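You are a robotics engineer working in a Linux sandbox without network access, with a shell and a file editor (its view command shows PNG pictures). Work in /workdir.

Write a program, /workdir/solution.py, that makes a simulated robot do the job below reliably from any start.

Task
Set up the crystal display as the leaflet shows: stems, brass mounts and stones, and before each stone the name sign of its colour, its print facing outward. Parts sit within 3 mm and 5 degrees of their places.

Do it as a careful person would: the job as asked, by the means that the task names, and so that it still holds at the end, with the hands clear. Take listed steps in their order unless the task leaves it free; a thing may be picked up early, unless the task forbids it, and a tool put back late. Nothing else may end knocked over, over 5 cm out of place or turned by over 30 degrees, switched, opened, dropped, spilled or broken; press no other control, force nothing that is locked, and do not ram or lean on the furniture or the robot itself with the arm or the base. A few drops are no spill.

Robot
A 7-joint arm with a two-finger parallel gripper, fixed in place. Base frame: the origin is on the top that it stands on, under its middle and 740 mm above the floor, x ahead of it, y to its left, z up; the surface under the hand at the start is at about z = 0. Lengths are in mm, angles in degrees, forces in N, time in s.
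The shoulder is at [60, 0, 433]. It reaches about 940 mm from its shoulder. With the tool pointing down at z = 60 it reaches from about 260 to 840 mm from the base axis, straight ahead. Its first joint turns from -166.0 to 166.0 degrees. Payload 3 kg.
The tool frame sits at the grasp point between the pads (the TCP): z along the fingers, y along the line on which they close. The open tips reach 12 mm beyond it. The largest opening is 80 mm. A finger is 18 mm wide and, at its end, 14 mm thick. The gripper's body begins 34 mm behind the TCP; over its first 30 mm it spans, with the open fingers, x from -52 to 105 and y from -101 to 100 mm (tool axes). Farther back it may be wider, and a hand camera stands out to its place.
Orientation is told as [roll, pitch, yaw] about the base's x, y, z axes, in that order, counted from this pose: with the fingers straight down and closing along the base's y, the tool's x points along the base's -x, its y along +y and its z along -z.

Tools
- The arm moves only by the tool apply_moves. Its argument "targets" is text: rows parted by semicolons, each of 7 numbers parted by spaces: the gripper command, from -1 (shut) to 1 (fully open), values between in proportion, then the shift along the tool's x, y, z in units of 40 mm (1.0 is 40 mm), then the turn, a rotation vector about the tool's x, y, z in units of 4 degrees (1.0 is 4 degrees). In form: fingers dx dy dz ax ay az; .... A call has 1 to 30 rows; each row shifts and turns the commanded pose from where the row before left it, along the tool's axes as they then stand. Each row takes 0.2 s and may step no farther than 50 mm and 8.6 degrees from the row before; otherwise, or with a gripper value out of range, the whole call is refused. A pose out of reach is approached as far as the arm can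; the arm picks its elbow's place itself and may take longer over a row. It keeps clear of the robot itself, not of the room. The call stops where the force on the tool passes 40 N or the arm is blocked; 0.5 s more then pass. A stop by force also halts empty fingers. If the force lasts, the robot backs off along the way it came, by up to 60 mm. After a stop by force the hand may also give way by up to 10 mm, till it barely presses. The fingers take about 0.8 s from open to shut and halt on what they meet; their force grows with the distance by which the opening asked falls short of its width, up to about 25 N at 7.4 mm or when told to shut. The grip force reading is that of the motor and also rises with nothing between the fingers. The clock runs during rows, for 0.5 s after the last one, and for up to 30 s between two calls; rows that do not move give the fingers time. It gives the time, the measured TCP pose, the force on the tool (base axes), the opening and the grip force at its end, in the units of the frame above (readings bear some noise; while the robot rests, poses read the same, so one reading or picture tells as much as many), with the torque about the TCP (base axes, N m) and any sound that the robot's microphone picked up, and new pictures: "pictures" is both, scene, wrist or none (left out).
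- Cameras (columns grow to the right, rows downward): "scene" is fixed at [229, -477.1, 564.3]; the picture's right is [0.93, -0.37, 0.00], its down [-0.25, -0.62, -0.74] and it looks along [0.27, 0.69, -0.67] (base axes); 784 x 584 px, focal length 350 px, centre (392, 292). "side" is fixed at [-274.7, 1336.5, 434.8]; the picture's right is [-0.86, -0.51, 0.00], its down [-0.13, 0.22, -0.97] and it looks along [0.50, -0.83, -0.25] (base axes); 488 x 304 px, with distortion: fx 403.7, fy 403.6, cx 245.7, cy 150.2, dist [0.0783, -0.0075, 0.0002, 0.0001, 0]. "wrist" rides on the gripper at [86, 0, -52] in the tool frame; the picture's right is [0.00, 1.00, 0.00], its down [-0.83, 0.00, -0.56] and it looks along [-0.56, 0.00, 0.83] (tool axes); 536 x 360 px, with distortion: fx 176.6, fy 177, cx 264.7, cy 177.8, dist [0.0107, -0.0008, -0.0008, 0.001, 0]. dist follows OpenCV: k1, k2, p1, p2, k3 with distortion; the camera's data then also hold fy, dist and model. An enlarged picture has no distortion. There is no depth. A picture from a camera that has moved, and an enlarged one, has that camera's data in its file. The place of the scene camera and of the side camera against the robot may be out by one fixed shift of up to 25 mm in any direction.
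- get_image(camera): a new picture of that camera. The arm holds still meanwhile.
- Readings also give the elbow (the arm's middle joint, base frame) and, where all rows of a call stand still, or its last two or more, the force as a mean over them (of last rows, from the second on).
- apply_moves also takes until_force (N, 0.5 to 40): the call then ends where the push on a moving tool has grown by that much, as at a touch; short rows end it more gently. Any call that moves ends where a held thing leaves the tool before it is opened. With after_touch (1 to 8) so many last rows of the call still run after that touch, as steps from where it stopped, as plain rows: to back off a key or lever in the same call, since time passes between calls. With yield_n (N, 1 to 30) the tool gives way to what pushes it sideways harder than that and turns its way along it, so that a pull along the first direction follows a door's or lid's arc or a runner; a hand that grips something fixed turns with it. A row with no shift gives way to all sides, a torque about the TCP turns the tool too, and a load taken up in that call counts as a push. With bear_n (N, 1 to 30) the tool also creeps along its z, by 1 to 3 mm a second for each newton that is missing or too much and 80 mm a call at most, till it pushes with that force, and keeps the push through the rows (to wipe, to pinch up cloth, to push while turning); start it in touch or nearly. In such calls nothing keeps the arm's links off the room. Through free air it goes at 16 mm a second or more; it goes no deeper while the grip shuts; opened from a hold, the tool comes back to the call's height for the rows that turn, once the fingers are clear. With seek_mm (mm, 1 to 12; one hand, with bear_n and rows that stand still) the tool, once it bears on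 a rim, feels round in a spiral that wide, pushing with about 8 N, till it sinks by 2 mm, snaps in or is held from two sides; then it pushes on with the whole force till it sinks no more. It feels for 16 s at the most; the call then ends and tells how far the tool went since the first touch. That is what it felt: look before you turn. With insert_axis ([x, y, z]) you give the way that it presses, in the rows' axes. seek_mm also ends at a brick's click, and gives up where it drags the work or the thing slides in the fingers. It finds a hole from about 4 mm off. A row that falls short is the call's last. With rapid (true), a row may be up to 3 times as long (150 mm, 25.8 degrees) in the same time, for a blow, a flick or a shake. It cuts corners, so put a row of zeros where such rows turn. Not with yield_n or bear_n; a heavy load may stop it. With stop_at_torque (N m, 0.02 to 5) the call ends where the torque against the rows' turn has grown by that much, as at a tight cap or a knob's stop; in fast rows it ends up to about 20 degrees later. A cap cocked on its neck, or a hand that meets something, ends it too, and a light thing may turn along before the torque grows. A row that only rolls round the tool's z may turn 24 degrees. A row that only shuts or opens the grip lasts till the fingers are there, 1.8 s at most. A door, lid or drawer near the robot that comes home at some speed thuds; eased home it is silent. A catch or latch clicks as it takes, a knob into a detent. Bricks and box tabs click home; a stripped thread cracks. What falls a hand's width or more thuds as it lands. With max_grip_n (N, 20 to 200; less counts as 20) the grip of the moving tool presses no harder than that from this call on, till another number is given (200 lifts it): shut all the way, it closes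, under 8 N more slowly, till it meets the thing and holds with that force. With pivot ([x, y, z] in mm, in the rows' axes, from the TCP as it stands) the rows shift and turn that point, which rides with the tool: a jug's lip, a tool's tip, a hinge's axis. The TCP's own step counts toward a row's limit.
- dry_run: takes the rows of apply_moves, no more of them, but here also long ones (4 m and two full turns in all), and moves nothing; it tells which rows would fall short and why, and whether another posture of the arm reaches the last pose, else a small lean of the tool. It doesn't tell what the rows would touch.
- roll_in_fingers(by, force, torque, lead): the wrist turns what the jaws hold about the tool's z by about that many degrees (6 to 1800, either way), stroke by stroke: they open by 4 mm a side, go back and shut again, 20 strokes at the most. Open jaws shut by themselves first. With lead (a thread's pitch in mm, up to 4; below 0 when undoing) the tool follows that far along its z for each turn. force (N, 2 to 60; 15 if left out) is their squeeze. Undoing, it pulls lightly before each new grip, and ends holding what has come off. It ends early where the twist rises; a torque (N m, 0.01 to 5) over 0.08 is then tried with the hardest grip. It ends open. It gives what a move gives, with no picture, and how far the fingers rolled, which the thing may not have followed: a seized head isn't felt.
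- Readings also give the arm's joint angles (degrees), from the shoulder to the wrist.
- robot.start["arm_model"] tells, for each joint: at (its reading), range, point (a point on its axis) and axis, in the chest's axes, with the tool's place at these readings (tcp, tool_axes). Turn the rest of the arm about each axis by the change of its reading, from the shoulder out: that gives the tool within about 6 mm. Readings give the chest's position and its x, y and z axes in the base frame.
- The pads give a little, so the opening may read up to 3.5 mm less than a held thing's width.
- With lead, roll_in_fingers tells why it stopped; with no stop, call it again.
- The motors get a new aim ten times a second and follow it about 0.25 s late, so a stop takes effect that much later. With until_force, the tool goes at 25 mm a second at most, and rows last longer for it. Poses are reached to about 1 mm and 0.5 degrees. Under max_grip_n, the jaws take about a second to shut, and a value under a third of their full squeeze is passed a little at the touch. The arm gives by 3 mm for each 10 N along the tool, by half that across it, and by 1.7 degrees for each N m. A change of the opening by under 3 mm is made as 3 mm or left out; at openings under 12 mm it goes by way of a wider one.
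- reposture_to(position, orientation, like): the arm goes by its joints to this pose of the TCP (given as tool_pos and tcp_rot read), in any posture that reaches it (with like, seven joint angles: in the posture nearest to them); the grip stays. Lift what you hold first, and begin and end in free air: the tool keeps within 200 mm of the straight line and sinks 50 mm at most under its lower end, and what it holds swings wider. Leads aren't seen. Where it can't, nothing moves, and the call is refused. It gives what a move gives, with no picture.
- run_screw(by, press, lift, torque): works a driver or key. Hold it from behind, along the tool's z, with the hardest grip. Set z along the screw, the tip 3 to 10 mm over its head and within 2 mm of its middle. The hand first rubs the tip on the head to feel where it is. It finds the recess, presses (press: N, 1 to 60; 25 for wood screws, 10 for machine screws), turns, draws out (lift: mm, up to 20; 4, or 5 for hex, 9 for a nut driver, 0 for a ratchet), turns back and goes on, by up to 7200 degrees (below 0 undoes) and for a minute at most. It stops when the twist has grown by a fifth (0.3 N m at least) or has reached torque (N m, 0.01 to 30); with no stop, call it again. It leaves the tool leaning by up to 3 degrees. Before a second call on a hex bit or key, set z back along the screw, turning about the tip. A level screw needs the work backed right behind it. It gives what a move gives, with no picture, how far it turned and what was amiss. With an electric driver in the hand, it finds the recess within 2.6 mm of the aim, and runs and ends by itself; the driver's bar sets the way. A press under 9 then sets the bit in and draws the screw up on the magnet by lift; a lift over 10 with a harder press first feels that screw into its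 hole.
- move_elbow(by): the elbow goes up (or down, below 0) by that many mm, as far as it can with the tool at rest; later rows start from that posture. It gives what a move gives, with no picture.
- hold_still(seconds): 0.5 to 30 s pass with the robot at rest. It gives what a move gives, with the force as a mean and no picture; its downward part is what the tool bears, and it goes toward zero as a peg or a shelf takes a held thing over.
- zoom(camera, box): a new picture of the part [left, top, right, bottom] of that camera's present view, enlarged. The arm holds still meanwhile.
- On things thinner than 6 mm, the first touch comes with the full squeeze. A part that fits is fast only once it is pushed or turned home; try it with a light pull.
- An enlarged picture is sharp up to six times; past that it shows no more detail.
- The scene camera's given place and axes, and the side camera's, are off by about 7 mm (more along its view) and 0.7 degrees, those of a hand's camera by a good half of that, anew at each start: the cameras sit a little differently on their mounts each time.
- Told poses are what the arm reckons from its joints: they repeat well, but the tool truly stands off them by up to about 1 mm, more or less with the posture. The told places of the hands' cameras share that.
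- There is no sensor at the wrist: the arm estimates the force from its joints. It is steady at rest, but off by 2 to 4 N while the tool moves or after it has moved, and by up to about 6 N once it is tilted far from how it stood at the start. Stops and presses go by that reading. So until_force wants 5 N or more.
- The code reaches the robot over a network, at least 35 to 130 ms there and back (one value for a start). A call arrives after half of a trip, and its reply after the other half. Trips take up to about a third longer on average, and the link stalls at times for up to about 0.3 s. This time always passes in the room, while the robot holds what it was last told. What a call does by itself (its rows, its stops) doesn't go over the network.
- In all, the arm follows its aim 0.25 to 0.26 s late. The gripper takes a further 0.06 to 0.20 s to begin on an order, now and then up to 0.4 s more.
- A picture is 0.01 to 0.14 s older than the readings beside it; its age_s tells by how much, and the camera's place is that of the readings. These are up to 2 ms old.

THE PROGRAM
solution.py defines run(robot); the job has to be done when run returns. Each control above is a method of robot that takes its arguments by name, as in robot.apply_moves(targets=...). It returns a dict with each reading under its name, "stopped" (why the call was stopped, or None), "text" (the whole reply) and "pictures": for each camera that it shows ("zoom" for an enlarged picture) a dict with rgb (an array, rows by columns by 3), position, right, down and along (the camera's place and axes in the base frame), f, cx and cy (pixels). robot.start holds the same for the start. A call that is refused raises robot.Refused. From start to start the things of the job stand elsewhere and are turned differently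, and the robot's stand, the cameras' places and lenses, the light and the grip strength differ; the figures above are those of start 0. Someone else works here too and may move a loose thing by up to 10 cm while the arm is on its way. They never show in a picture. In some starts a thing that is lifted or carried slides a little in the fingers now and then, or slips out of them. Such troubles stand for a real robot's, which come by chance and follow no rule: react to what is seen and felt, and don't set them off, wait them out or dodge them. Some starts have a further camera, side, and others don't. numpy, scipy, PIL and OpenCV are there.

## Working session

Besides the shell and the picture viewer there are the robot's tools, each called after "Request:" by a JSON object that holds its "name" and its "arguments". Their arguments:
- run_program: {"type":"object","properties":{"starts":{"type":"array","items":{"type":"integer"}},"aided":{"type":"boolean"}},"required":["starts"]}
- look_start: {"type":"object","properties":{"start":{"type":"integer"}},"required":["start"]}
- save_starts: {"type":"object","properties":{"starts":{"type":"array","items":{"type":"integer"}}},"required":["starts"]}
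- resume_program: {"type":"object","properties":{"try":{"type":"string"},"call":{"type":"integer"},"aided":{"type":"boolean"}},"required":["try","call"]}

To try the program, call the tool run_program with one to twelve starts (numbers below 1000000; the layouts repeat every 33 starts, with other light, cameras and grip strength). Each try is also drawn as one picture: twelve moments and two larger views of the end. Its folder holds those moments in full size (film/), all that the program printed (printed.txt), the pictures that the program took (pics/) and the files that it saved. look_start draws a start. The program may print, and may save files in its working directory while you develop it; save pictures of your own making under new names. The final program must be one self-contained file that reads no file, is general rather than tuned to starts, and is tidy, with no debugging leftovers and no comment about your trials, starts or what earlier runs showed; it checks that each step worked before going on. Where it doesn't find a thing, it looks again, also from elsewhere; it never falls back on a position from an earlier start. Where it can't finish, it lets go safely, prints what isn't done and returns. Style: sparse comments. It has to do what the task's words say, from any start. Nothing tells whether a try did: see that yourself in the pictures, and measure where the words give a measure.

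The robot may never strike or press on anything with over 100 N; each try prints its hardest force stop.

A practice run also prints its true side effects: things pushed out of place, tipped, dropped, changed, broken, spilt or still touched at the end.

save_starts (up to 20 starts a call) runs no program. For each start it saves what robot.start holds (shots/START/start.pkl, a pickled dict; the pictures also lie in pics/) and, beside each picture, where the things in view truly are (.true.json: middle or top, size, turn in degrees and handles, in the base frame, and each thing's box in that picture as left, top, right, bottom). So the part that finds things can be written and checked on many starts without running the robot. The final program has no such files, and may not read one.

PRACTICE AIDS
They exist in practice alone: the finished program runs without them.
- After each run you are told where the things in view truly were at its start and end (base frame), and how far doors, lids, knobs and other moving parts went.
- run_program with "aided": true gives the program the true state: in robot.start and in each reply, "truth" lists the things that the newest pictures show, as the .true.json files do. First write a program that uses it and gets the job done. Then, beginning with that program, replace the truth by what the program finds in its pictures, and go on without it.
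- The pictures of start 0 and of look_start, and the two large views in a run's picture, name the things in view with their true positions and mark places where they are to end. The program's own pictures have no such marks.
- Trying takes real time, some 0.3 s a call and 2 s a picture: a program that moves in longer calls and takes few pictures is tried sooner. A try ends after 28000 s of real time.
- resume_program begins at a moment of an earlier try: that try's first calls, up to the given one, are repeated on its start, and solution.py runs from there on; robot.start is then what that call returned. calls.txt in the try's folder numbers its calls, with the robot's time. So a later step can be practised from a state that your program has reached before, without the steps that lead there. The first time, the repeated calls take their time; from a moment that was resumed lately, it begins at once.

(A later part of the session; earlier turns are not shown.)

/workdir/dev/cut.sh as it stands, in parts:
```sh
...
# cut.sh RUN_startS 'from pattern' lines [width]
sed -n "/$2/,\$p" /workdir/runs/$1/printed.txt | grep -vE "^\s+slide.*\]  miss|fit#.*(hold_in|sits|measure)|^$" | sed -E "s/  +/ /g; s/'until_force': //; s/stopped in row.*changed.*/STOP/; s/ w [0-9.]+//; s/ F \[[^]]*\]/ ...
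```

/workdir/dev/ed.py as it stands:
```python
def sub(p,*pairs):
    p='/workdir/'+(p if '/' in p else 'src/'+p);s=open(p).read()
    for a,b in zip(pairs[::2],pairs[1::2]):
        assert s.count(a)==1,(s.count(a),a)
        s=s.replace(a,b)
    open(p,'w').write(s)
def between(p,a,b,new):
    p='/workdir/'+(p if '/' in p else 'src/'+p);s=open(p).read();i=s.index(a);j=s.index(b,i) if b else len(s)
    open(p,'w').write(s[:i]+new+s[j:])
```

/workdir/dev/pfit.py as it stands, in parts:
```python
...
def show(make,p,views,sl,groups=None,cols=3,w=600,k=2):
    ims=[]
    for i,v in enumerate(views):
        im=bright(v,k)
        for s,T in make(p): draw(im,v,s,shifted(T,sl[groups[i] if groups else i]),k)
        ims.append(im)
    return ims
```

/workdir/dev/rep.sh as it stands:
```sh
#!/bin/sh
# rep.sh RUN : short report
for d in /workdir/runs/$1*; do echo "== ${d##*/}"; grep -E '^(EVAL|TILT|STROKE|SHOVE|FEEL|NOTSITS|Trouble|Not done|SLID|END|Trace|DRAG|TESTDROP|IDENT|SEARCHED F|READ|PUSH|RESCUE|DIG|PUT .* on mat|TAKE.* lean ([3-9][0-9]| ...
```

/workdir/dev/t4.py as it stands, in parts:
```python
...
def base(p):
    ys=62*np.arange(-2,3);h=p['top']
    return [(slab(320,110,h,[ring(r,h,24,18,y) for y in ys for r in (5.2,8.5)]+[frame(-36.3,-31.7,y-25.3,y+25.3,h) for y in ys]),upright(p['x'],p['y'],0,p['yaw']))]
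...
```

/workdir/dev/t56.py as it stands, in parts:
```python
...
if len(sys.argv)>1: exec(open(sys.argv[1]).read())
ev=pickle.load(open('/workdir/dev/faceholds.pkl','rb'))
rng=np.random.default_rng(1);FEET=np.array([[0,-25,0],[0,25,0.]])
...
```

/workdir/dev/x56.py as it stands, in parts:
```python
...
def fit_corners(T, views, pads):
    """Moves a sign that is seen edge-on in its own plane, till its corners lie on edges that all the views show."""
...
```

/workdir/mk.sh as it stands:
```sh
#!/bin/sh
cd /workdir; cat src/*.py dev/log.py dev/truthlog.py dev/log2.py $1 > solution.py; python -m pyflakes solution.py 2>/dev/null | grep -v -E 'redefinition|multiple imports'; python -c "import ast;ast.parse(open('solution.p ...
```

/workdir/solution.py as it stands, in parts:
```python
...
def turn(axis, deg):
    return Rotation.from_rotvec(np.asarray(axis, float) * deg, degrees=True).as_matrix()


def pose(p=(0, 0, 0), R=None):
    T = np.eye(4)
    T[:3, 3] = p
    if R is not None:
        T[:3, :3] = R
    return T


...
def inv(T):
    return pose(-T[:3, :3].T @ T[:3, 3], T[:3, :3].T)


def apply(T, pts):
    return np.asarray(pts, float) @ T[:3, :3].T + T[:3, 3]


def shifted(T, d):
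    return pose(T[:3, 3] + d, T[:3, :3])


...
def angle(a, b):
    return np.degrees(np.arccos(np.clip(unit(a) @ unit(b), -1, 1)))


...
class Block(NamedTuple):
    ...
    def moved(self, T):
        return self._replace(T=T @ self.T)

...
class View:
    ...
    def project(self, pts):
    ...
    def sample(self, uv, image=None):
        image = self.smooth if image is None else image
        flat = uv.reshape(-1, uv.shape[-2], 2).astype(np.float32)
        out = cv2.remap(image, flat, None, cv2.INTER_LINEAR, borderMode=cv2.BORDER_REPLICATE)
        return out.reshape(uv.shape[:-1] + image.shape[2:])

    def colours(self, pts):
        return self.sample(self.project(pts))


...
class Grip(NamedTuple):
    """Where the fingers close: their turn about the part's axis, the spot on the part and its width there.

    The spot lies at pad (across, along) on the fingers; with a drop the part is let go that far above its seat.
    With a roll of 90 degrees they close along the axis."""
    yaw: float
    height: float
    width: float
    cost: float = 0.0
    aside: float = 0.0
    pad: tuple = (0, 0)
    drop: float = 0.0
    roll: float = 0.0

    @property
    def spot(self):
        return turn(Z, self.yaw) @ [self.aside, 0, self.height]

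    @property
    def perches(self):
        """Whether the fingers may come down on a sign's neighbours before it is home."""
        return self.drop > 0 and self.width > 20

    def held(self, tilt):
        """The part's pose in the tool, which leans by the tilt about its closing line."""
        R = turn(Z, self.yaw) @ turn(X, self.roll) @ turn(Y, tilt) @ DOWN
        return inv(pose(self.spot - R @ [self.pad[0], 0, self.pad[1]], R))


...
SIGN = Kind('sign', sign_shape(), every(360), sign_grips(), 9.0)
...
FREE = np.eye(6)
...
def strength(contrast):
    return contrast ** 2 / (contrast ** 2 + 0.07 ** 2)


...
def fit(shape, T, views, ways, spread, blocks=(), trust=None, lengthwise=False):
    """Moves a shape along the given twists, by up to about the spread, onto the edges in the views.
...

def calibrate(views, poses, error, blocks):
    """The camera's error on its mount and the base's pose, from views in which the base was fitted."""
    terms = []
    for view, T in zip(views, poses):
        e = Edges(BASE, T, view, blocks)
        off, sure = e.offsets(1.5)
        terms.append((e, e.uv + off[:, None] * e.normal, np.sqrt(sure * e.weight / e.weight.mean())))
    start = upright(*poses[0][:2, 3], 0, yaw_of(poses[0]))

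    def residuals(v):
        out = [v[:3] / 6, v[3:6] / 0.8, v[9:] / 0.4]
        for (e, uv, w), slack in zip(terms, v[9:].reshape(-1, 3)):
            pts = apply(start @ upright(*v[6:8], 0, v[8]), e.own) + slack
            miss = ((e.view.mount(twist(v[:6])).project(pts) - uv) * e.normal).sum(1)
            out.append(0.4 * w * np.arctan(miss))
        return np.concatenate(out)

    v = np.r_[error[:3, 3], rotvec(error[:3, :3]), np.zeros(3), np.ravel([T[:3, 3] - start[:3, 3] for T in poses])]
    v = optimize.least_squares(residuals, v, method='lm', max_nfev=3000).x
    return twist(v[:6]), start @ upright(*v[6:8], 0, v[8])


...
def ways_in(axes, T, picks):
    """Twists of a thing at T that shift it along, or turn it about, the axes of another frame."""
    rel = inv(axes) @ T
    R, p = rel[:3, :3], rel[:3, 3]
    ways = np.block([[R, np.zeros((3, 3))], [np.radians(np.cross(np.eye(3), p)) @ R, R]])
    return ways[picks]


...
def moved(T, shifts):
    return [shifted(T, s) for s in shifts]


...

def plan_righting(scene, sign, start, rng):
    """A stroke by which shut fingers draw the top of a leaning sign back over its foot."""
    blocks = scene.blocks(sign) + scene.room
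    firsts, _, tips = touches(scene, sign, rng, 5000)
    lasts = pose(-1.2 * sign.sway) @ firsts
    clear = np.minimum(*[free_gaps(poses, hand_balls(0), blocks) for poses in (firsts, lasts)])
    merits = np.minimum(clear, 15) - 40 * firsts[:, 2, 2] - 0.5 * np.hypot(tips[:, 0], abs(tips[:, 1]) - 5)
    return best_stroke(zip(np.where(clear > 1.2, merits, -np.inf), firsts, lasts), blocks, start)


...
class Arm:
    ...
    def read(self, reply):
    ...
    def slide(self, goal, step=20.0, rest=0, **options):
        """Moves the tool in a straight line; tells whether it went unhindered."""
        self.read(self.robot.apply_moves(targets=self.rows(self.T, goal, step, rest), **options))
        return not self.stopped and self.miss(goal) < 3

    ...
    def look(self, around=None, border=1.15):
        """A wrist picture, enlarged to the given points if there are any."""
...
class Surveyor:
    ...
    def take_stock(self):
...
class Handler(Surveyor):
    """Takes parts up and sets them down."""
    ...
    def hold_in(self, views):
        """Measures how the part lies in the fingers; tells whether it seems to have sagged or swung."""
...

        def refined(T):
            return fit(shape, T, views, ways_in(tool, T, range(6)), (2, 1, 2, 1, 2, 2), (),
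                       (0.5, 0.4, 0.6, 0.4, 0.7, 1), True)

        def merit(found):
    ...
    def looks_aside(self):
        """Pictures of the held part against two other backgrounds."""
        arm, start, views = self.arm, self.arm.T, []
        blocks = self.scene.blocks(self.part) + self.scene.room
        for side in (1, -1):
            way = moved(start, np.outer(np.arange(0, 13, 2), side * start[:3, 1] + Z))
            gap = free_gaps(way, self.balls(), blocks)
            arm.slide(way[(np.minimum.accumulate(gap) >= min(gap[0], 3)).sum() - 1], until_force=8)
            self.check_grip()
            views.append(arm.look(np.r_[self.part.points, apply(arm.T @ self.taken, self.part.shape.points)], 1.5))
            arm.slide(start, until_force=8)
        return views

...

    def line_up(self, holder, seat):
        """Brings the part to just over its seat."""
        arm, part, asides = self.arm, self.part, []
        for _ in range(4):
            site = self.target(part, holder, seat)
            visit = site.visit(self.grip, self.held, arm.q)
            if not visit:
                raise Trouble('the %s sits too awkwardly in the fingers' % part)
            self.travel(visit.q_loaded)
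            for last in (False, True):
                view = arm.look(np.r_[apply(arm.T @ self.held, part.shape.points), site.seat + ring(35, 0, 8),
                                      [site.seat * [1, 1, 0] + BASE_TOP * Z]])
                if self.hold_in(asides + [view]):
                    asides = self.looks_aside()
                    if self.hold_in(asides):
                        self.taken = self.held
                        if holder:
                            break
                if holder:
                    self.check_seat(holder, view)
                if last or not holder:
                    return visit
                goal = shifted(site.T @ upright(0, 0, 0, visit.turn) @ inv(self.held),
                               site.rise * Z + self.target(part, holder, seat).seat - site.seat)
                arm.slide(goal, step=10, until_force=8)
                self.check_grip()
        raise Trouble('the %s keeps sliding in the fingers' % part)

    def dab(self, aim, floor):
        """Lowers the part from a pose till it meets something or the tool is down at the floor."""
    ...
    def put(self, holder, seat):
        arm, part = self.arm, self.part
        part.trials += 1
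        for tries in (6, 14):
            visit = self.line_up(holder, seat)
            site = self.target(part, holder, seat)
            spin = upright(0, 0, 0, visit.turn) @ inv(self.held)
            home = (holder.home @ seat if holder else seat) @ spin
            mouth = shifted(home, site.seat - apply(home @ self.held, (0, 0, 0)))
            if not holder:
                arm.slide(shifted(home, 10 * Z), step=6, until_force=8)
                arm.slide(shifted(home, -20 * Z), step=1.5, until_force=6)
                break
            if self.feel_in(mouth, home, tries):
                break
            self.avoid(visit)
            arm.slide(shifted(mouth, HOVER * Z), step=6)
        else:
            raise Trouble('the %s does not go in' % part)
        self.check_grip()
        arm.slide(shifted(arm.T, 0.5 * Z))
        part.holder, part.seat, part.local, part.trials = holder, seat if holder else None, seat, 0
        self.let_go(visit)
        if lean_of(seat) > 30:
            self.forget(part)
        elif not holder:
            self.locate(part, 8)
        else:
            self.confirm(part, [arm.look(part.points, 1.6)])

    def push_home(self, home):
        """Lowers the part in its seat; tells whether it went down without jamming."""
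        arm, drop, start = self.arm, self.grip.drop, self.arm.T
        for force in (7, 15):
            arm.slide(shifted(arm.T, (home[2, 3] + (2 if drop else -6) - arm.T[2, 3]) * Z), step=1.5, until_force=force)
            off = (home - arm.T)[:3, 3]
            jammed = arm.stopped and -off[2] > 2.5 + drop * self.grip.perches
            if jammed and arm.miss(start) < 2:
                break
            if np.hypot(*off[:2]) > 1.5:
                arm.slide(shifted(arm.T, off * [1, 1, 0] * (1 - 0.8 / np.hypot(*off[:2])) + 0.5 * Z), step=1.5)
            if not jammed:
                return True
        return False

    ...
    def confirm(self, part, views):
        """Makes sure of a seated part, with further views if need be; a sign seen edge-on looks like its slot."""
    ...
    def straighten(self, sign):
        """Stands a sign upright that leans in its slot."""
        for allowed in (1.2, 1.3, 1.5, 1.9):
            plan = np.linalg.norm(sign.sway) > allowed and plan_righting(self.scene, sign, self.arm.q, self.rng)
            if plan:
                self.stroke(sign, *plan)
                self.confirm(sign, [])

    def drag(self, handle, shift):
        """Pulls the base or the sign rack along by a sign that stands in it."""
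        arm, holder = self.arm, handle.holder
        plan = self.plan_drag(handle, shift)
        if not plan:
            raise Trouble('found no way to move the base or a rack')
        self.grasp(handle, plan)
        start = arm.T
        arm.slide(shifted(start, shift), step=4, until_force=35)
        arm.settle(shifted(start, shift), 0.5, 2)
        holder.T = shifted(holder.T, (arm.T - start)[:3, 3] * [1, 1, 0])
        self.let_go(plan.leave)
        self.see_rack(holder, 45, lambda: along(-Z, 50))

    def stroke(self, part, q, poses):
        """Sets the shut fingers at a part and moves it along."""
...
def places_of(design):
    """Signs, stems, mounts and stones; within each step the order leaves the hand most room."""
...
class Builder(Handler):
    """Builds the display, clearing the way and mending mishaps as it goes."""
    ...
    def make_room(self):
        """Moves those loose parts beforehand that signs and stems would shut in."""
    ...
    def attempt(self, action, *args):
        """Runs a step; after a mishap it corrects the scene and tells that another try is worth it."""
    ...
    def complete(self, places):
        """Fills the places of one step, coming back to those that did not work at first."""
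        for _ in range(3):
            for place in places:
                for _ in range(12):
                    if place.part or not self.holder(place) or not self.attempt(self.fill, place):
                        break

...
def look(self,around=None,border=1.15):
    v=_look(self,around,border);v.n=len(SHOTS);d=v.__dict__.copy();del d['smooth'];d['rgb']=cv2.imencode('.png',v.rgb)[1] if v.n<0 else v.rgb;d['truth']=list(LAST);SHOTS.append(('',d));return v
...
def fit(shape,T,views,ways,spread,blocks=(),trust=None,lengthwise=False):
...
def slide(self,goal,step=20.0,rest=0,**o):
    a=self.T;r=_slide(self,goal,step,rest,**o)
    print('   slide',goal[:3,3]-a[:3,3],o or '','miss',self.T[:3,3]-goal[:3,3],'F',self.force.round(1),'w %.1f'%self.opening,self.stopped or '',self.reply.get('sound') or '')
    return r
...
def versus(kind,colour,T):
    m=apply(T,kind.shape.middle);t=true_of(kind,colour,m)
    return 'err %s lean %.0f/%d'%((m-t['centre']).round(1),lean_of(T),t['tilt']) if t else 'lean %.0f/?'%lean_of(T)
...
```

```bash
cd /workdir && cp -r src dev/src_028 && cat > /tmp/e.py <<'E'
import sys;sys.path.insert(0,'/workdir/dev')
from ed import *
sub('40_fit','''def calibrate(''','''def fit_corners(T, views, pivot):
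    """Moves a sign that is seen edge-on in its own plane, till its corners lie on edges that all the views show."""
    plane, marks = apply(T, np.mgrid[0:1, -70:70:0.2, -50:70:0.2].T[:, :, 0]), []
    for view in views:
        image = cv2.blur(view.smooth, (7, 1))
        step = np.linalg.norm(np.roll(image, 1, 0) - np.roll(image, -1, 0), axis=2)
        edge = strength(step / (np.linalg.norm(cv2.blur(image, (1, 11)), axis=2) + 40))
        marks.append(view.sample(view.project(plane), ndimage.gaussian_filter1d(edge, 1.2, 0)))
    along, up, swing = np.mgrid[-12:12.1:0.5, -18:8.1:0.5, -36:36.1].reshape(3, -1, 1)
    eye, pivot = (apply(inv(T), p) @ [0, 1, 1j] for p in (views[0].eye, pivot))
    spin = np.exp(1j * np.radians(swing))
    foot = pivot + along + 1j * up - pivot * spin
    eye = (eye - foot) / spin
    sides = np.clip(np.c_[-eye.imag, eye.real - 25, eye.imag - 34, -25 - eye.real] / 6, 0, 1)
    both, either = (f(sides, np.roll(sides, 1, 1)) for f in (np.minimum, np.maximum))
    cells = 5 * (foot + spin * [-24.8 + 0.2j, 24.8 + 0.2j, 24.8 + 33.8j, -24.8 + 33.8j] + 70 + 50j)
    marked = ndimage.map_coordinates(np.min(marks, 0), [cells.imag, cells.real], order=0)
    score = (np.where(both > 0, both, either > 0) * (marked - 0.3)).sum(1, keepdims=True)
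    k = (score - 0.06 * np.log(1 + along ** 2 + up ** 2 + swing ** 2 / 2)).argmax()
    return T @ pose([0, foot[k, 0].real, foot[k, 0].imag], turn(X, swing[k, 0]))


def calibrate(''')
sub('80_build','''        def refined(T):
            return fit(shape, T, views, ways_in(tool, T, range(6)), (2, 1, 2, 1, 2, 2), (),
                       (0.5, 0.4, 0.6, 0.4, 0.7, 1), True)
''','''        if self.grip.edge_on:
            T = fit_corners(tool @ self.taken, views, apply(tool, 3 * Z))
            slid = abs(apply(T - tool @ self.taken, shape.points)).max() > 2
            T = T if slid else tool @ self.taken
            self.part.T = fit(shape, T, views, FREE[:4], (1, 1, 1, 1), (), (0.4, 0.5, 0.5, 0.7), True).T
            self.held = inv(tool) @ self.part.T
            return slid

        def refined(T):
            return fit(shape, T, views, ways_in(tool, T, range(6)), (2, 1, 2, 1, 2, 2), (),
                       (0.5, 0.4, 0.6, 0.4, 0.7, 1), True)
''',
'''        for side in (1, -1):
            way = moved(start, np.outer(np.arange(0, 13, 2), side * start[:3, 1] + Z))''','''        for side, rise in ((1, 0.4), (-1, 1.6)):
            way = moved(start, np.outer(np.arange(0, 13, 2), side * start[:3, 1] + rise * Z))''',
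'''    def line_up(self, holder, seat):''','''    def line_up(self, holder, seat, doubt):''',
'''                if self.hold_in(asides + [view]):''','''                if (doubt and not asides) or self.hold_in(asides + [view]):''',
'''self.line_up(holder, seat)''','''self.line_up(holder, seat, tries > 6 or self.grip.edge_on)''',
'''        for allowed in (1.2, 1.3, 1.5, 1.9):
            plan = np.linalg.norm(sign.sway) > allowed and plan_righting(self.scene, sign, self.arm.q, self.rng)
            if plan:
                self.stroke(sign, *plan)
                self.confirm(sign, [])
''','''        gain = 1.2
        for allowed in (1.2, 1.5, 1.7, 1.9, 1.9, 1.9):
            sway = sign.sway
            plan = np.linalg.norm(sway) > allowed and plan_righting(self.scene, sign, gain, self.arm.q, self.rng)
            if plan:
                self.stroke(sign, *plan)
                self.confirm(sign, [])
                gain = 0.4 * gain if sign.sway @ sway < 0 else min(1.6 * gain, 1.2)
''',
'''        arm.slide(shifted(start, shift), step=4, until_force=35)
''','''        for part in (0.5, 1):
            arm.slide(shifted(start, part * shift), step=0.7, until_force=35)
''')
sub('55_grasp','def plan_righting(scene, sign, start, rng):','def plan_righting(scene, sign, gain, start, rng):','pose(-1.2 * sign.sway)','pose(-gain * sign.sway)')
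sub('30_shapes','''    @property
    def perches(self):''','''    @property
    def edge_on(self):
        """Whether the wrist camera sees only the rim of the sign that is held."""
        return self.width < 5

    @property
    def perches(self):''')
E
python /tmp/e.py; cat > dev/e42.py <<'E'

def build(self):
    self.places = places_of(self.take_stock())
    signs = self.places[:5]
    self.make_room()
    signs.sort(key=self.urgency)
    self.complete(signs)
    if self.scene.base.origin: self.attempt(self.restore_base)
    self.attempt(self.inspect)
    self.places = signs
Builder.build=build
E
./mk.sh dev/e42.py; python -c "import ast;ast.parse(open('solution.py').read())"; df -h /workdir | tail -1; du -sh runs
```

```text
/dev/vda        252G  3.7G   78G   5% /
2.1G	runsTraceback (most recent call last):
  File "/tmp/e.py", line 3, in <module>
    sub('40_fit','''def calibrate(''','''def fit_corners(T, views, pivot):
    ~~~^^^^^^^^^^^^^^^^^^^^^^^^^^^^^^^^^^^^^^^^^^^^^^^^^^^^^^^^^^^^^^^^^^^
        """Moves a sign that is seen edge-on in its own plane, till its corners lie on edges that all the views show."""
        ^^^^^^^^^^^^^^^^^^^^^^^^^^^^^^^^^^^^^^^^^^^^^^^^^^^^^^^^^^^^^^^^^^^^^^^^^^^^^^^^^^^^^^^^^^^^^^^^^^^^^^^^^^^^^^^^
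    ...<19 lines>...
    
    
    def calibrate(''')
    ^^^^^^^^^^^^^^^^^^
  File "/workdir/dev/ed.py", line 2, in sub
    p='/workdir/'+(p if '/' in p else 'src/'+p);s=open(p).read()
                                                  ~~~~^^^
FileNotFoundError: [Errno 2] No such file or directory: '/workdir/src/40_fit'
```

Request:
{"name": "run_program", "arguments": {"starts": [117,103,66,71,72,80], "aided": true}}

```text
start 117: the program ran to its end; ended at 538 s after 350 calls; force stops 0; side effects: none; picture: runs/029_start117/film.png
truly, at the start (base frame, mm): short brass stem middle [310.0, 35.0, 42.0], turned -90.0 degrees; brass mount middle [24.0, -214.0, 13.0], turned -2.0 degrees; purple amethyst stone middle [241.0, -572.0, 33.0], turned -87.0 degrees; purple name sign middle [207.0, -460.0, 28.0], turned -93.0 degrees; medium brass stem middle [310.0, 135.0, 57.0], turned -90.0 degrees; brass mount middle [323.0, -98.0, 13.0], turned -114.0 degrees; pink rose quartz stone middle [240.0, -758.0, 22.0], turned -26.0 degrees; pink name sign middle [287.0, -465.0, 28.0], turned -93.0 degrees; long brass stem middle [310.0, 185.0, 72.0], turned -90.0 degrees; brass mount middle [235.0, 235.0, 13.0], turned 88.0 degrees; green malachite stone middle [364.0, -582.0, 29.0], turned -170.0 degrees; green name sign middle [127.0, -456.0, 28.0], turned -93.0 degrees; medium brass stem middle [310.0, -15.0, 57.0], turned -90.0 degrees; brass mount middle [411.0, 205.0, 13.0], turned 113.0 degrees; blue lapis stone middle [220.0, -639.0, 35.0], turned -106.0 degrees; blue name sign middle [247.0, -462.0, 28.0], turned -93.0 degrees
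truly, at the end (base frame, mm): short brass stem middle [310.0, 35.0, 42.0], turned -90.0 degrees; brass mount middle [24.0, -214.0, 13.0], turned -2.0 degrees; purple amethyst stone middle [241.0, -572.0, 33.0], turned -87.0 degrees; purple name sign middle [149.0, -109.0, 40.0], turned -91.0 degrees; medium brass stem middle [310.0, 135.0, 57.0], turned -90.0 degrees; brass mount middle [323.0, -98.0, 13.0], turned -114.0 degrees; pink rose quartz stone middle [240.0, -758.0, 22.0], turned -26.0 degrees; pink name sign middle [148.0, -170.0, 40.0], turned -91.0 degrees; long brass stem middle [310.0, 185.0, 72.0], turned -90.0 degrees; brass mount middle [235.0, 235.0, 13.0], turned 88.0 degrees; green malachite stone middle [364.0, -582.0, 29.0], turned -170.0 degrees; green name sign middle [146.0, -232.0, 40.0], turned -91.0 degrees; medium brass stem middle [310.0, -15.0, 57.0], turned -90.0 degrees; brass mount middle [411.0, 205.0, 13.0], turned 113.0 degrees; blue lapis stone middle [220.0, -639.0, 35.0], turned -106.0 degrees; blue name sign middle [146.0, -295.0, 40.0], turned -91.0 degrees

start 103: the program ran to its end; ended at 386 s after 259 calls; force stops 0; side effects: none; picture: runs/029_start103/film.png
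truly, at the start (base frame, mm): short brass stem middle [410.0, 425.0, 42.0], turned -92.0 degrees; brass mount middle [144.0, 402.0, 13.0], turned -124.0 degrees; purple amethyst stone middle [305.0, -210.0, 33.0], turned 103.0 degrees; purple name sign middle [260.0, -53.0, 28.0], turned -93.0 degrees; medium brass stem middle [413.0, 525.0, 57.0], turned -92.0 degrees; brass mount middle [516.0, 401.0, 13.0], turned 77.0 degrees; pink rose quartz stone middle [409.0, 20.0, 22.0], turned 174.0 degrees; pink name sign middle [339.0, -57.0, 28.0], turned -93.0 degrees; long brass stem middle [415.0, 574.0, 72.0], turned -92.0 degrees; brass mount middle [208.0, 557.0, 13.0], turned 10.0 degrees; green malachite stone middle [144.0, -266.0, 29.0], turned -73.0 degrees; green name sign middle [180.0, -49.0, 28.0], turned -93.0 degrees; medium brass stem middle [409.0, 375.0, 57.0], turned -92.0 degrees; brass mount middle [399.0, 239.0, 13.0], turned -30.0 degrees; blue lapis stone middle [320.0, -137.0, 35.0], turned -114.0 degrees; blue name sign middle [299.0, -55.0, 28.0], turned -93.0 degrees
truly, at the end (base frame, mm): short brass stem middle [410.0, 425.0, 42.0], turned -92.0 degrees; brass mount middle [144.0, 402.0, 13.0], turned -124.0 degrees; purple amethyst stone middle [305.0, -210.0, 33.0], turned 103.0 degrees; purple name sign middle [246.0, 294.0, 40.0], turned -90.0 degrees; medium brass stem middle [413.0, 525.0, 57.0], turned -92.0 degrees; brass mount middle [516.0, 401.0, 13.0], turned 77.0 degrees; pink rose quartz stone middle [409.0, 20.0, 22.0], turned 174.0 degrees; pink name sign middle [246.0, 232.0, 40.0], turned -90.0 degrees; long brass stem middle [415.0, 574.0, 72.0], turned -92.0 degrees; brass mount middle [208.0, 557.0, 13.0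], turned 10.0 degrees; green malachite stone middle [144.0, -266.0, 29.0], turned -73.0 degrees; green name sign middle [246.0, 170.0, 40.0], turned -90.0 degrees; medium brass stem middle [409.0, 375.0, 57.0], turned -92.0 degrees; brass mount middle [399.0, 239.0, 13.0], turned -30.0 degrees; blue lapis stone middle [320.0, -137.0, 35.0], turned -114.0 degrees; blue name sign middle [246.0, 108.0, 40.0], turned -90.0 degrees

start 66: the program ran to its end; ended at 348 s after 234 calls; force stops 1, the hardest at 40 N; side effects: none; picture: runs/029_start66/film.png
truly, at the start (base frame, mm): short brass stem middle [435.0, 438.0, 42.0], turned -89.0 degrees; brass mount middle [207.0, 419.0, 13.0], turned -126.0 degrees; purple amethyst stone middle [151.0, -256.0, 33.0], turned -136.0 degrees; purple name sign middle [317.0, -65.0, 28.0], turned -95.0 degrees; medium brass stem middle [434.0, 538.0, 57.0], turned -89.0 degrees; brass mount middle [310.0, 667.0, 13.0], turned -10.0 degrees; pink rose quartz stone middle [445.0, -210.0, 22.0], turned -93.0 degrees; pink name sign middle [396.0, -73.0, 28.0], turned -95.0 degrees; long brass stem middle [434.0, 588.0, 72.0], turned -89.0 degrees; brass mount middle [164.0, 537.0, 13.0], turned -126.0 degrees; green malachite stone middle [405.0, -331.0, 29.0], turned 68.0 degrees; green name sign middle [237.0, -58.0, 28.0], turned -95.0 degrees; medium brass stem middle [436.0, 388.0, 57.0], turned -89.0 degrees; brass mount middle [531.0, 617.0, 13.0], turned -121.0 degrees; blue lapis stone middle [244.0, -230.0, 35.0], turned 173.0 degrees; blue name sign middle [357.0, -69.0, 28.0], turned -95.0 degrees
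truly, at the end (base frame, mm): short brass stem middle [435.0, 438.0, 42.0], turned -89.0 degrees; brass mount middle [207.0, 419.0, 13.0], turned -126.0 degrees; purple amethyst stone middle [151.0, -256.0, 33.0], turned -136.0 degrees; purple name sign middle [246.0, 294.0, 40.0], turned -89.0 degrees; medium brass stem middle [434.0, 538.0, 57.0], turned -89.0 degrees; brass mount middle [310.0, 667.0, 13.0], turned -10.0 degrees; pink rose quartz stone middle [445.0, -210.0, 22.0], turned -93.0 degrees; pink name sign middle [246.0, 232.0, 40.0], turned -90.0 degrees; long brass stem middle [434.0, 588.0, 72.0], turned -89.0 degrees; brass mount middle [164.0, 537.0, 13.0], turned -126.0 degrees; green malachite stone middle [405.0, -331.0, 29.0], turned 68.0 degrees; green name sign middle [246.0, 170.0, 40.0], turned -90.0 degrees; medium brass stem middle [436.0, 388.0, 57.0], turned -89.0 degrees; brass mount middle [531.0, 617.0, 13.0], turned -121.0 degrees; blue lapis stone middle [244.0, -230.0, 35.0], turned 173.0 degrees; blue name sign middle [246.0, 108.0, 40.0], turned -90.0 degrees

start 71: the program ran to its end; ended at 445 s after 306 calls; force stops 0; side effects: none; picture: runs/029_start71/film.png
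truly, at the start (base frame, mm): short brass stem middle [427.0, 10.0, 42.0], turned -90.0 degrees; brass mount middle [610.0, 16.0, 13.0], turned -46.0 degrees; purple amethyst stone middle [120.0, -446.0, 33.0], turned 83.0 degrees; purple name sign middle [319.0, -514.0, 28.0], turned -113.0 degrees; medium brass stem middle [427.0, 110.0, 57.0], turned -90.0 degrees; brass mount middle [341.0, 203.0, 13.0], turned 115.0 degrees; pink rose quartz stone middle [261.0, -671.0, 22.0], turned 103.0 degrees; pink name sign middle [393.0, -545.0, 28.0], turned -113.0 degrees; long brass stem middle [427.0, 160.0, 72.0], turned -90.0 degrees; brass mount middle [546.0, 0.0, 13.0], turned 2.0 degrees; green malachite stone middle [517.0, -596.0, 29.0], turned 138.0 degrees; green name sign middle [246.0, -483.0, 28.0], turned -113.0 degrees; medium brass stem middle [427.0, -40.0, 57.0], turned -90.0 degrees; brass mount middle [167.0, -123.0, 13.0], turned 110.0 degrees; blue lapis stone middle [399.0, -677.0, 35.0], turned -157.0 degrees; blue name sign middle [356.0, -530.0, 28.0], turned -113.0 degrees
truly, at the end (base frame, mm): short brass stem middle [427.0, 10.0, 42.0], turned -90.0 degrees; brass mount middle [610.0, 16.0, 13.0], turned -46.0 degrees; purple amethyst stone middle [120.0, -446.0, 33.0], turned 83.0 degrees; purple name sign middle [246.0, -106.0, 40.0], turned -90.0 degrees; medium brass stem middle [427.0, 110.0, 57.0], turned -90.0 degrees; brass mount middle [341.0, 203.0, 13.0], turned 115.0 degrees; pink rose quartz stone middle [261.0, -671.0, 22.0], turned 103.0 degrees; pink name sign middle [246.0, -168.0, 40.0], turned -90.0 degrees; long brass stem middle [427.0, 160.0, 72.0], turned -90.0 degrees; brass mount middle [546.0, 0.0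, 13.0], turned 2.0 degrees; green malachite stone middle [517.0, -596.0, 29.0], turned 138.0 degrees; green name sign middle [246.0, -230.0, 40.0], turned -90.0 degrees; medium brass stem middle [427.0, -40.0, 57.0], turned -90.0 degrees; brass mount middle [-17.0, -387.0, 13.0], turned 80.0 degrees; blue lapis stone middle [399.0, -677.0, 35.0], turned -157.0 degrees; blue name sign middle [246.0, -292.0, 40.0], turned -90.0 degrees

start 72: the program ran to its end; ended at 870 s after 759 calls; force stops 0; side effects: none; picture: runs/029_start72/film.png
truly, at the start (base frame, mm): short brass stem middle [251.0, 335.0, 42.0], turned -44.0 degrees; brass mount middle [464.0, 116.0, 13.0], turned -59.0 degrees; purple amethyst stone middle [529.0, 39.0, 33.0], turned -148.0 degrees; purple name sign middle [573.0, -54.0, 28.0], turned -45.0 degrees; medium brass stem middle [179.0, 405.0, 57.0], turned -44.0 degrees; brass mount middle [217.0, -18.0, 13.0], turned 155.0 degrees; pink rose quartz stone middle [755.0, 70.0, 22.0], turned -102.0 degrees; pink name sign middle [630.0, 3.0, 28.0], turned -45.0 degrees; long brass stem middle [143.0, 439.0, 72.0], turned -44.0 degrees; brass mount middle [59.0, 457.0, 13.0], turned 27.0 degrees; green malachite stone middle [621.0, -216.0, 29.0], turned 35.0 degrees; green name sign middle [517.0, -111.0, 28.0], turned -45.0 degrees; medium brass stem middle [286.0, 300.0, 57.0], turned -44.0 degrees; brass mount middle [175.0, 165.0, 13.0], turned -10.0 degrees; blue lapis stone middle [537.0, -317.0, 35.0], turned 84.0 degrees; blue name sign middle [601.0, -26.0, 28.0], turned -45.0 degrees
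truly, at the end (base frame, mm): short brass stem middle [251.0, 335.0, 42.0], turned -44.0 degrees; brass mount middle [464.0, 116.0, 13.0], turned -59.0 degrees; purple amethyst stone middle [529.0, 39.0, 33.0], turned -148.0 degrees; purple name sign middle [249.0, 100.0, 40.0], turned -45.0 degrees; medium brass stem middle [179.0, 405.0, 57.0], turned -44.0 degrees; brass mount middle [217.0, -18.0, 13.0], turned 155.0 degrees; pink rose quartz stone middle [755.0, 70.0, 22.0], turned -102.0 degrees; pink name sign middle [292.0, 56.0, 40.0], turned -45.0 degrees; long brass stem middle [143.0, 439.0, 72.0], turned -44.0 degrees; brass mount middle [59.0, 457.0, 13.0], turned 27.0 degrees; green malachite stone middle [621.0, -216.0, 29.0], turned 35.0 degrees; green name sign middle [336.0, 12.0, 40.0], turned -45.0 degrees; medium brass stem middle [286.0, 300.0, 57.0], turned -44.0 degrees; brass mount middle [175.0, 165.0, 13.0], turned -10.0 degrees; blue lapis stone middle [537.0, -317.0, 35.0], turned 84.0 degrees; blue name sign middle [381.0, -32.0, 40.0], turned -45.0 degrees

start 80: the program ran to its end; ended at 349 s after 237 calls; force stops 0; side effects: none; picture: runs/029_start80/film.png
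truly, at the start (base frame, mm): short brass stem middle [695.0, 106.0, 42.0], turned -139.0 degrees; brass mount middle [558.0, 5.0, 13.0], turned -1.0 degrees; purple amethyst stone middle [114.0, -460.0, 33.0], turned 118.0 degrees; purple name sign middle [186.0, -182.0, 28.0], turned -163.0 degrees; medium brass stem middle [770.0, 172.0, 57.0], turned -139.0 degrees; brass mount middle [423.0, 284.0, 13.0], turned -127.0 degrees; pink rose quartz stone middle [344.0, -373.0, 22.0], turned 20.0 degrees; pink name sign middle [209.0, -258.0, 28.0], turned -163.0 degrees; long brass stem middle [807.0, 205.0, 72.0], turned -139.0 degrees; brass mount middle [617.0, 167.0, 13.0], turned -62.0 degrees; green malachite stone middle [309.0, -297.0, 29.0], turned 14.0 degrees; green name sign middle [163.0, -105.0, 28.0], turned -163.0 degrees; medium brass stem middle [657.0, 72.0, 57.0], turned -139.0 degrees; brass mount middle [463.0, -110.0, 13.0], turned 113.0 degrees; blue lapis stone middle [383.0, -490.0, 35.0], turned 87.0 degrees; blue name sign middle [198.0, -220.0, 28.0], turned -163.0 degrees
truly, at the end (base frame, mm): short brass stem middle [695.0, 106.0, 42.0], turned -139.0 degrees; brass mount middle [558.0, 5.0, 13.0], turned -1.0 degrees; purple amethyst stone middle [114.0, -460.0, 33.0], turned 118.0 degrees; purple name sign middle [453.0, 105.0, 40.0], turned -135.0 degrees; medium brass stem middle [770.0, 172.0, 57.0], turned -139.0 degrees; brass mount middle [423.0, 284.0, 13.0], turned -127.0 degrees; pink rose quartz stone middle [344.0, -373.0, 22.0], turned 20.0 degrees; pink name sign middle [409.0, 60.0, 40.0], turned -135.0 degrees; long brass stem middle [807.0, 205.0, 72.0], turned -139.0 degrees; brass mount middle [617.0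, 167.0, 13.0], turned -62.0 degrees; green malachite stone middle [309.0, -297.0, 29.0], turned 14.0 degrees; green name sign middle [365.0, 17.0, 40.0], turned -135.0 degrees; medium brass stem middle [657.0, 72.0, 57.0], turned -139.0 degrees; brass mount middle [463.0, -110.0, 13.0], turned 113.0 degrees; blue lapis stone middle [383.0, -490.0, 35.0], turned 87.0 degrees; blue name sign middle [321.0, -26.0, 40.0], turned -135.0 degrees
```

```bash
cd /workdir && sed -i "s#'src/'+p)#'src/'+p+('' if p.endswith('.py') else '.py'))#" dev/ed.py && python /tmp/e.py && ./mk.sh && dev/rep.sh 029 130 32; grep -B12 -A3 '40 N' runs/029_start66/printed.txt | grep -v 'fit#' | cut -c1-150
```

```text
== 029_start103
 REFUSED it found no way there; nothing moved [-40. 26. 34. 151. 152. -30. 23.] [-18. 15. 26. 155. 109. -5. -39.] [384. -28. 150.]
1 1 1 TILT blue name sign 2
2 TILT blue name sign 0
2 EVAL 16 worst 0.9 OK
END real 336 clock 386
== 029_start117
1 DRAG green sign [ 25.32 -16.09 0. ] [ 180.14 -230.15 -0.28] -0.14504106298262198
TILT green name sign 2
TILT green name sign 0
DRAGGED [ 203.06 -238.7 -0.29] 0.6574344624969152
1 1 1 1 DRAG green sign [-24.17 8.44 0. ] [ 203.85 -238.43 -0.73] 0.6179878505722326
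TILT green name sign 3
TILT green name sign 0
TILT green name sign 6
DRAGGED [ 181.39 -234.41 0.13] -0.8700115719935771
DRAG green sign [-1.39 4.74 -0. ] [ 181.39 -234.41 0.13] -0.8700115719935771
TILT green name sign 0
TILT green name sign 2
TILT green name sign 0
DRAGGED [ 180.33 -233.67 0.4 ] -1.0657368783971461
DRAG green sign [-0.21 4.02 -0. ] [ 180.33 -233.67 0.4 ] -1.0657368783971461
TILT green name sign 2
TILT green name sign 0
DRAGGED [ 180.25 -233.62 0.14] -1.033425609448453
STROKE yellow sign [ 3.6 -0.7 0. ] tilt 0
STROKE yellow sign [-3.4 0.4 0. ] tilt 0
EVAL 16 worst 1.4 OK
END real 439 clock 538
== 029_start66
1 1 1 1 1 EVAL 16 worst 1.0 OK
END real 301 clock 348
== 029_start71
DIG mount real 93
PUT mount [ -17.4 -386.7 0. ] on mat
Trouble: the green sign stayed behind
1 1 TILT purple name sign 2
TILT purple name sign 0
1 5 1 EVAL 16 worst 1.0 OK
END real 387 clock 445
== 029_start72
1 2 1 6x SLID [52] pink sign [-14.8 -0.8 32.1] err [ 4.5 -6.4 -7. ] lean 4/2
SLID [53, 54] pink sign [-15.2 -0.3 32.1] err [ 5.7 -6. -7.3] lean 6/2
1 NOTSITS pink sign [ 1.28 -1.57 3.31] lean 12.5 sway 5.7 [57, 58] err [ 4.5 -5.8 -1. ] lean 12/13
NOTSITS pink sign [ 0.81 -1.3 3.13] lean 12.5 sway 5.2 [57, 58, 59] err [ 4.1 -5.8 -1.4] lean 13/13
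NOTSITS pink sign [ 3.68 -3.19 2.59] lean 12.9 sway 8.6 [58, 59, 60] err [ 6.7 -6.8 -1.4] lean 13/13
Trouble: the pink sign sits askew
SLID [65] pink sign [ 7.9 0.1 37.7] err [ 6.8 -7.1 -9.2] lean 11/1
TILT purple name sign 3
TILT purple name sign 1
TILT purple name sign 3
6x TILT purple name sign 0
TILT purple name sign 2
TILT purple name sign 0
TILT purple name sign 3
TILT purple name sign 1
14x Trouble: the pink sign does not go in
SLID [71] pink sign [15.3 -0.7 30.6] err [ 10.2 -10.5 -5. ] lean 20/2
6x SLID [75] pink sign [17.6 -0. 31.1] err [ 11.9 -11.5 -6.4] lean 24/2
14x Trouble: the pink sign does not go in
SLID [78] pink sign [15.8 -0.1 32.4] err [ 11.8 -11.7 -8.5] lean 23/6
TILT pink name sign 9
6x SLID [82] pink sign [-6.1 -0.2 29.3] err [ 5.9 -5.7 -3.1] lean 26/10
SLID [83, 84] pink sign [ 0.5 -0.2 24. ] err [ 7.3 -7.4 3.1] lean 7/10
14x Trouble: the pink sign does not go in
PUT pink sign [ 383.4 -257. 32.5] on mat
SLID [87] pink sign [-6.3 -0.4 25.3] err [-0.3 -0.1 4.9] lean 50/45
SLID [88, 89] pink sign [-10.7 -0.6 27.9] err [-0.2 -0.5 0.9] lean 45/45
IDENT #91 sign score 0.61 ov 0.93 [ 382. -244. 17.] err [-1.1 0.1 0. ] lean 0/0
READ pink sign read lean 0 front [1. 0. 0.]
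TILT pink name sign 0
1 1 EVAL 16 worst 2.1 OK
END real 1093 clock 870
== 029_start80
1 1 3 1 1 EVAL 16 worst 1.2 OK
END real 311 clock 349
HOLD [31] yellow sign [-13.6   0.4  25.5] lean 0/?
   slide [  0.62  -1.21 -39.78] {'until_force': 8} miss [ 0.58 -0.49 -0.42] F [-1.6 -0.6 -2.2] w 49.8  
HOLD [32] yellow sign [-13.6   0.2  25.6] lean 0/?
   slide [ -0.72   0.49 -20.04] {'until_force': 8} miss [-0.58 -0.49  0.34] F [ 0.7 -1.6  1.2] w 49.8  
   slide [ 0.4   0.34 -0.17]  miss [0.3  0.66 0.17] F [-2.1 -1.  -0.4] w 49.8  
   slide [-0.09 -0.36 -0.17]  miss [ 0.09 -0.34 -0.23] F [-1.9  1.4 -1.2] w 49.8  
   slide [ 0.    0.   -5.44] {'until_force': 6} miss [-0.1   0.3  -0.36] F [-0.1  0.7 -0.9] w 49.8  
   slide [  0.     0.   -11.14] {'until_force': 7} miss [ 0.2  -0.1   6.54] F [-0.7  0.5 -1.5] w 49.8 stopped in row 6: the force on the tool passed i
FEEL yellow sign True [ 0.22  0.01 -8.46] toolx [-0.9  0. ] pecks 1
   slide [0.  0.  0.5]  miss [ 0.1  0.  -0.5] F [-0.6  0.6 -1.4] w 49.8  
   slide [0. 0. 0.]  miss [0. 0. 0.] F [-0.6  0.6 -0.8] w 57.8  
```

```bash
cd /workdir && sed -n '/^TAKE pink sign/,$p' runs/029_start72/printed.txt | grep -vE "fit#.*(hold_in|sits|measure|check_seat)|^$" | sed -E "s/  +/ /g; s/'until_force': //; s/stopped in row.*changed.*/STOP/" | cut -c1-110 | sed -n '1p;12,62p'
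```

```text
TAKE pink sign [629. 3. 11.] cost 4.2 (270, 28, 4, 0, 0, (0, 0), 0.0, 0.0) tilt 20/20 lean 0 t=242
 truth pink name sign [290. 56. 111.] yaw -45.0 tilt 0
HOLD [49] pink sign [-8.8 -1. 26.7] err [-0.2 -1.2 -0.7] lean 0/0
 truth pink name sign [293. 56. 71.] yaw -45.0 tilt 0
 slide [ 2.14 -0.23 -39.46] {8} miss [ 0.66 -0.27 0.46] F [ 2.7 0.4 -1.9] w 4.0 
HOLD [50] pink sign [-8.9 -0.4 27.2] err [-0.1 -1.2 -0.2] lean 1/0
 truth pink name sign [291. 56. 51.] yaw -45.0 tilt 0
 slide [ -0.87 -0.01 -19.9 ] {8} miss [-0.53 -0.39 -0.6 ] F [ 3. 1.7 -1.8] w 4.0 
 slide [0.37 0.28 0.3 ] miss [-0.27 0.82 0.9 ] F [2.1 0.9 0.4] w 4.0 
 slide [ 0.3 -0.49 -0.3 ] miss [ 0.5 -0.31 -0.2 ] F [ 1. -0.1 -0.1] w 4.0 
 slide [-0.26 0.07 -0.05] miss [ 0.16 -0.17 -0.15] F [ 0.4 0.6 -0.7] w 4.0 
 truth pink name sign [292. 56. 48.] yaw -46.0 tilt 1
 slide [ 0. 0. -5.4] {6} miss [0.1 0.2 2.2] F [ 2.5 1.9 -0.7] w 4.0 STOP
 slide [0. 0. 3.3] miss [-0.1 0.1 0.3] F [ 2.1 1.7 -1.8] w 4.0 
 slide [-0.79 0.43 -0.3 ] {8} miss [-0.11 -0.13 -0. ] F [ 2.8 -0.6 -2.1] w 4.0 
 slide [ 0. 0. -5.5] {6} miss [0.5 0. 2.3] F [ 2.8 1. -2.2] w 4.0 STOP
 slide [0. 0. 3.2] miss [-0.1 -0.1 -0.1] F [ 2.8 2. -1.8] w 4.0 
 slide [ 1.11 -1.2 0.1 ] {8} miss [-0.41 -0. -0.1 ] F [ 2.9 1.4 -0.9] w 4.0 
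 slide [0.29 0. 0.05] miss [-0.39 -0. -0.05] F [ 2.9 1.3 -0.9] w 4.0 
 slide [0.36 0. 0.05] miss [ 0.34 -0.2 0.25] F [ 1.1 1.2 -2. ] w 4.0 
 slide [ 0. 0. -5.7] {6} miss [0. 0.4 2. ] F [2.2 1. 0.7] w 4.0 STOP
 slide [0. 0. 3.5] miss [-0.1 -0.2 -0. ] F [ 2.6 0.6 -0.9] w 4.0 
 slide [-0.61 1.6 0. ] {8} miss [ 0.01 -0.4 -0.2 ] F [ 1.9 -0.7 -0.4] w 4.0 
 slide [-0. 0.28 0.1 ] miss [-0.1 0.62 -0. ] F [ 0.7 -0.4 -1. ] w 4.0 
 slide [ 0.07 -0.35 0.05] miss [-0.07 0.45 -0.05] F [ 1.5 0.3 -1.7] w 4.0 
 slide [ 0.07 -0.42 0.05] miss [-0.27 -0.78 0.75] F [ 1.9 1.1 -1.5] w 4.0 
 slide [ 0.21 0.42 -0.35] miss [0.79 0.18 0.05] F [ 2.7 1.3 -1. ] w 4.0 
 slide [-0.49 -0. -0.2 ] miss [-0.81 0.3 -0.2 ] F [ 4.3 -0.5 -2. ] w 4.0 
 slide [ 0. 0. -5.5] {6} miss [ 1. -0.3 2.1] F [1.3 0. 0. ] w 4.0 STOP
 slide [0. 0. 3.4] miss [-1.3 0.2 0.3] F [ 1.8 0. -3.6] w 4.0 
 slide [-0. -1.43 -0.3 ] {8} miss [1.1 0.13 0.2 ] F [ 0.6 0.9 -1.4] w 4.0 
 slide [-0.77 -0.09 -0.1 ] miss [-0.43 -0.81 -0. ] F [ 2.2 2.4 -0.8] w 4.0 
 slide [ 0.07 0.54 -0.05] miss [ 0.33 0.56 -0.45] F [2.8 2.8 1. ] w 4.0 
 slide [-0.21 -0.23 0.2 ] miss [ 0.11 0.23 -0.2 ] F [ 4.1 -0.1 0.4] w 4.0 
 slide [-0.14 -0.23 0.2 ] miss [-0.26 -0.47 0.7 ] F [ 3.5 -0.4 -2.7] w 4.0 
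 slide [ 0.14 0.26 -0.25] miss [ 0.06 0.34 -0.25] F [ 1.6 -0.7 -1.1] w 4.0 
 slide [ 0. 0. -5.5] {6} miss [ 0.3 -0.6 2.9] F [ 3. 2.2 -1.5] w 4.0 STOP
 slide [0. 0. 2.6] miss [-0.1 -0.3 0.2] F [ 1.5 0.1 -1.3] w 4.0 
 slide [ 0.32 0.13 -0.2 ] {8} miss [-0.22 -0.03 0.2 ] F [ 1.6 0.1 -1.4] w 4.0 
 truth pink name sign [289. 58. 48.] yaw -45.0 tilt 1
 slide [ 0. 0. -5.7] {6} miss [0. 0.9 2.1] F [ 2.8 2.1 -1.9] w 4.0 STOP
 slide [0. 0. 3.4] miss [-0.2 -0.2 0.3] F [ 3.7 2.1 -1.1] w 4.0 
FEEL pink sign False [-0.43 -0.39 2.3 ] toolx [-0.7 0.7] pecks 6
 truth pink name sign [289. 59. 71.] yaw -45.0 tilt 1
 slide [ 0.43 0.39 19.7 ] miss [-0.23 0.31 -0. ] F [ 3.2 1.6 -1.5] w 4.0 
HOLD [51] pink sign [-9.7 -0. 25.8] err [ 3.6 -4.3 1. ] lean 0/1
 slide [ -0.34 1.2 -41.29] {8} miss [ 0.14 0.9 -0.01] F [ 3.4 1.3 -0.9] w 4.0 
SLID [52] pink sign [-14.8 -0.8 32.1] err [ 4.5 -6.4 -7. ] lean 4/2
 truth pink name sign [297. 69. 82.] yaw -46.0 tilt 2
 slide [ 8.59 8.38 11.96] {8} miss [ 0.51 -0.28 -0.16] F [ 2.2 0.8 -2.7] w 4.0 
 slide [ -9.1 -8.1 -11.8] {8} miss [0.3 0.3 0.2] F [ 2.5 0.5 -0.7] w 4.0 
 truth pink name sign [279. 52. 82.] yaw -46.0 tilt 2
```

```bash
cd /workdir && cat > /tmp/e.py <<'E'
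import sys;sys.path.insert(0,'/workdir/dev')
from ed import *
sub('40_fit','''def calibrate(''','''def creep(held, before, after):
    """How far a sign has moved along its length in the fingers between two views."""
    def profile(view, shift):
        top = np.linspace([0, shift - 27, 34], [0, shift + 27, 34], 270)
        return np.diff(view.colours(apply(view.tool @ held, top)), axis=0)

    return max(np.arange(-6, 6, 0.1), key=lambda shift: (profile(before, 0) * profile(after, shift)).sum())


def calibrate(''')
sub('80_build','''arm.T[2, 3]) * Z), step=1.5, until_force=force)''','''arm.T[2, 3]) * Z), step=1, until_force=force)''')
E
python /tmp/e.py; cat dev/e42.py > dev/e43.py; cat >> dev/e43.py <<'E'
_fi=Handler.feel_in;COUNT=[0]
def feel_in(self,mouth,home,tries):
    arm=self.arm
    if self.grip.edge_on and tries==6:
        T=mouth@self.held;L,W=T[:3,1]*[1,1,0],T[:3,0]*[1,1,0];rim=mouth[2,3];c=0;COUNT[0]+=1;s=(-1)**COUNT[0]
        arm.slide(shifted(mouth,3*Z));first=arm.look(apply(arm.T@self.held,SIGN.shape.points),1.3)
        print('EXP toolx.L',mouth[:3,0]@L,'tilt',angle(mouth[:3,2],-Z),'toolz.L',mouth[:3,2]@L)
        for l,w in ((2*s,0),(2*s,0),(-2*s,0),(-2*s,0),(0,1.5),(0,-1.5),(1.2,0),(-1.2,0),(0,.8),(0,-.8),(.6,0),(-.6,0)):
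            start=self.dab(shifted(mouth,(l-c)*L+w*W+2*Z),rim-3.5)
            deep=rim-arm.T[2,3];tq=np.array(arm.reply['ft_torque'])@W;off=(start-mouth)[:3,3]
            arm.slide(shifted(arm.T,(rim+2-arm.T[2,3])*Z),step=2.5)
            c2=creep(self.held,first,arm.look(apply(arm.T@self.held,SIGN.shape.points),1.3))
            print('EXP at %.1f %.1f deep %.1f creep %.1f total %.1f torque %.2f'%(off@L+c,off@W,deep,c2-c,c2,tq),versus(SIGN,self.part.colour,arm.T@self.held@pose(c2*Y)));c=c2
        mouth,home=shifted(mouth,-c*L),shifted(home,-c*L);self.held=self.held@pose(c*Y);self.taken=self.taken@pose(c*Y)
    return _fi(self,mouth,home,tries)
Handler.feel_in=feel_in
E
./mk.sh dev/e43.py; python -c "import ast;ast.parse(open('solution.py').read())" && python dev/t56.py
```

```text
unmoved [0] mean [ 0.07  0.17  0.52  0.18 -0.   -0.    0.08] sd [0.67 0.91 0.69 1.41 0.   0.   0.27] max [1.19 3.07 3.03 6.87 0.   0.   1.  ]
unmoved [1] mean [ 0.    0.11  0.83  0.1  -0.    0.    0.16] sd [0.76 1.   1.46 0.96 0.   0.   0.37] max [1.32 3.31 7.17 2.98 0.   0.   1.  ]
unmoved [0, 1] mean [ 0.02 -0.01  0.47  0.03 -0.    0.    0.04] sd [0.72 0.69 0.43 0.42 0.   0.   0.2 ] max [1.31 1.7  1.6  1.14 0.   0.   1.  ]
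[np.float64(0.88), np.float64(0.76), np.float64(0.76)] time 16.279826164245605
```

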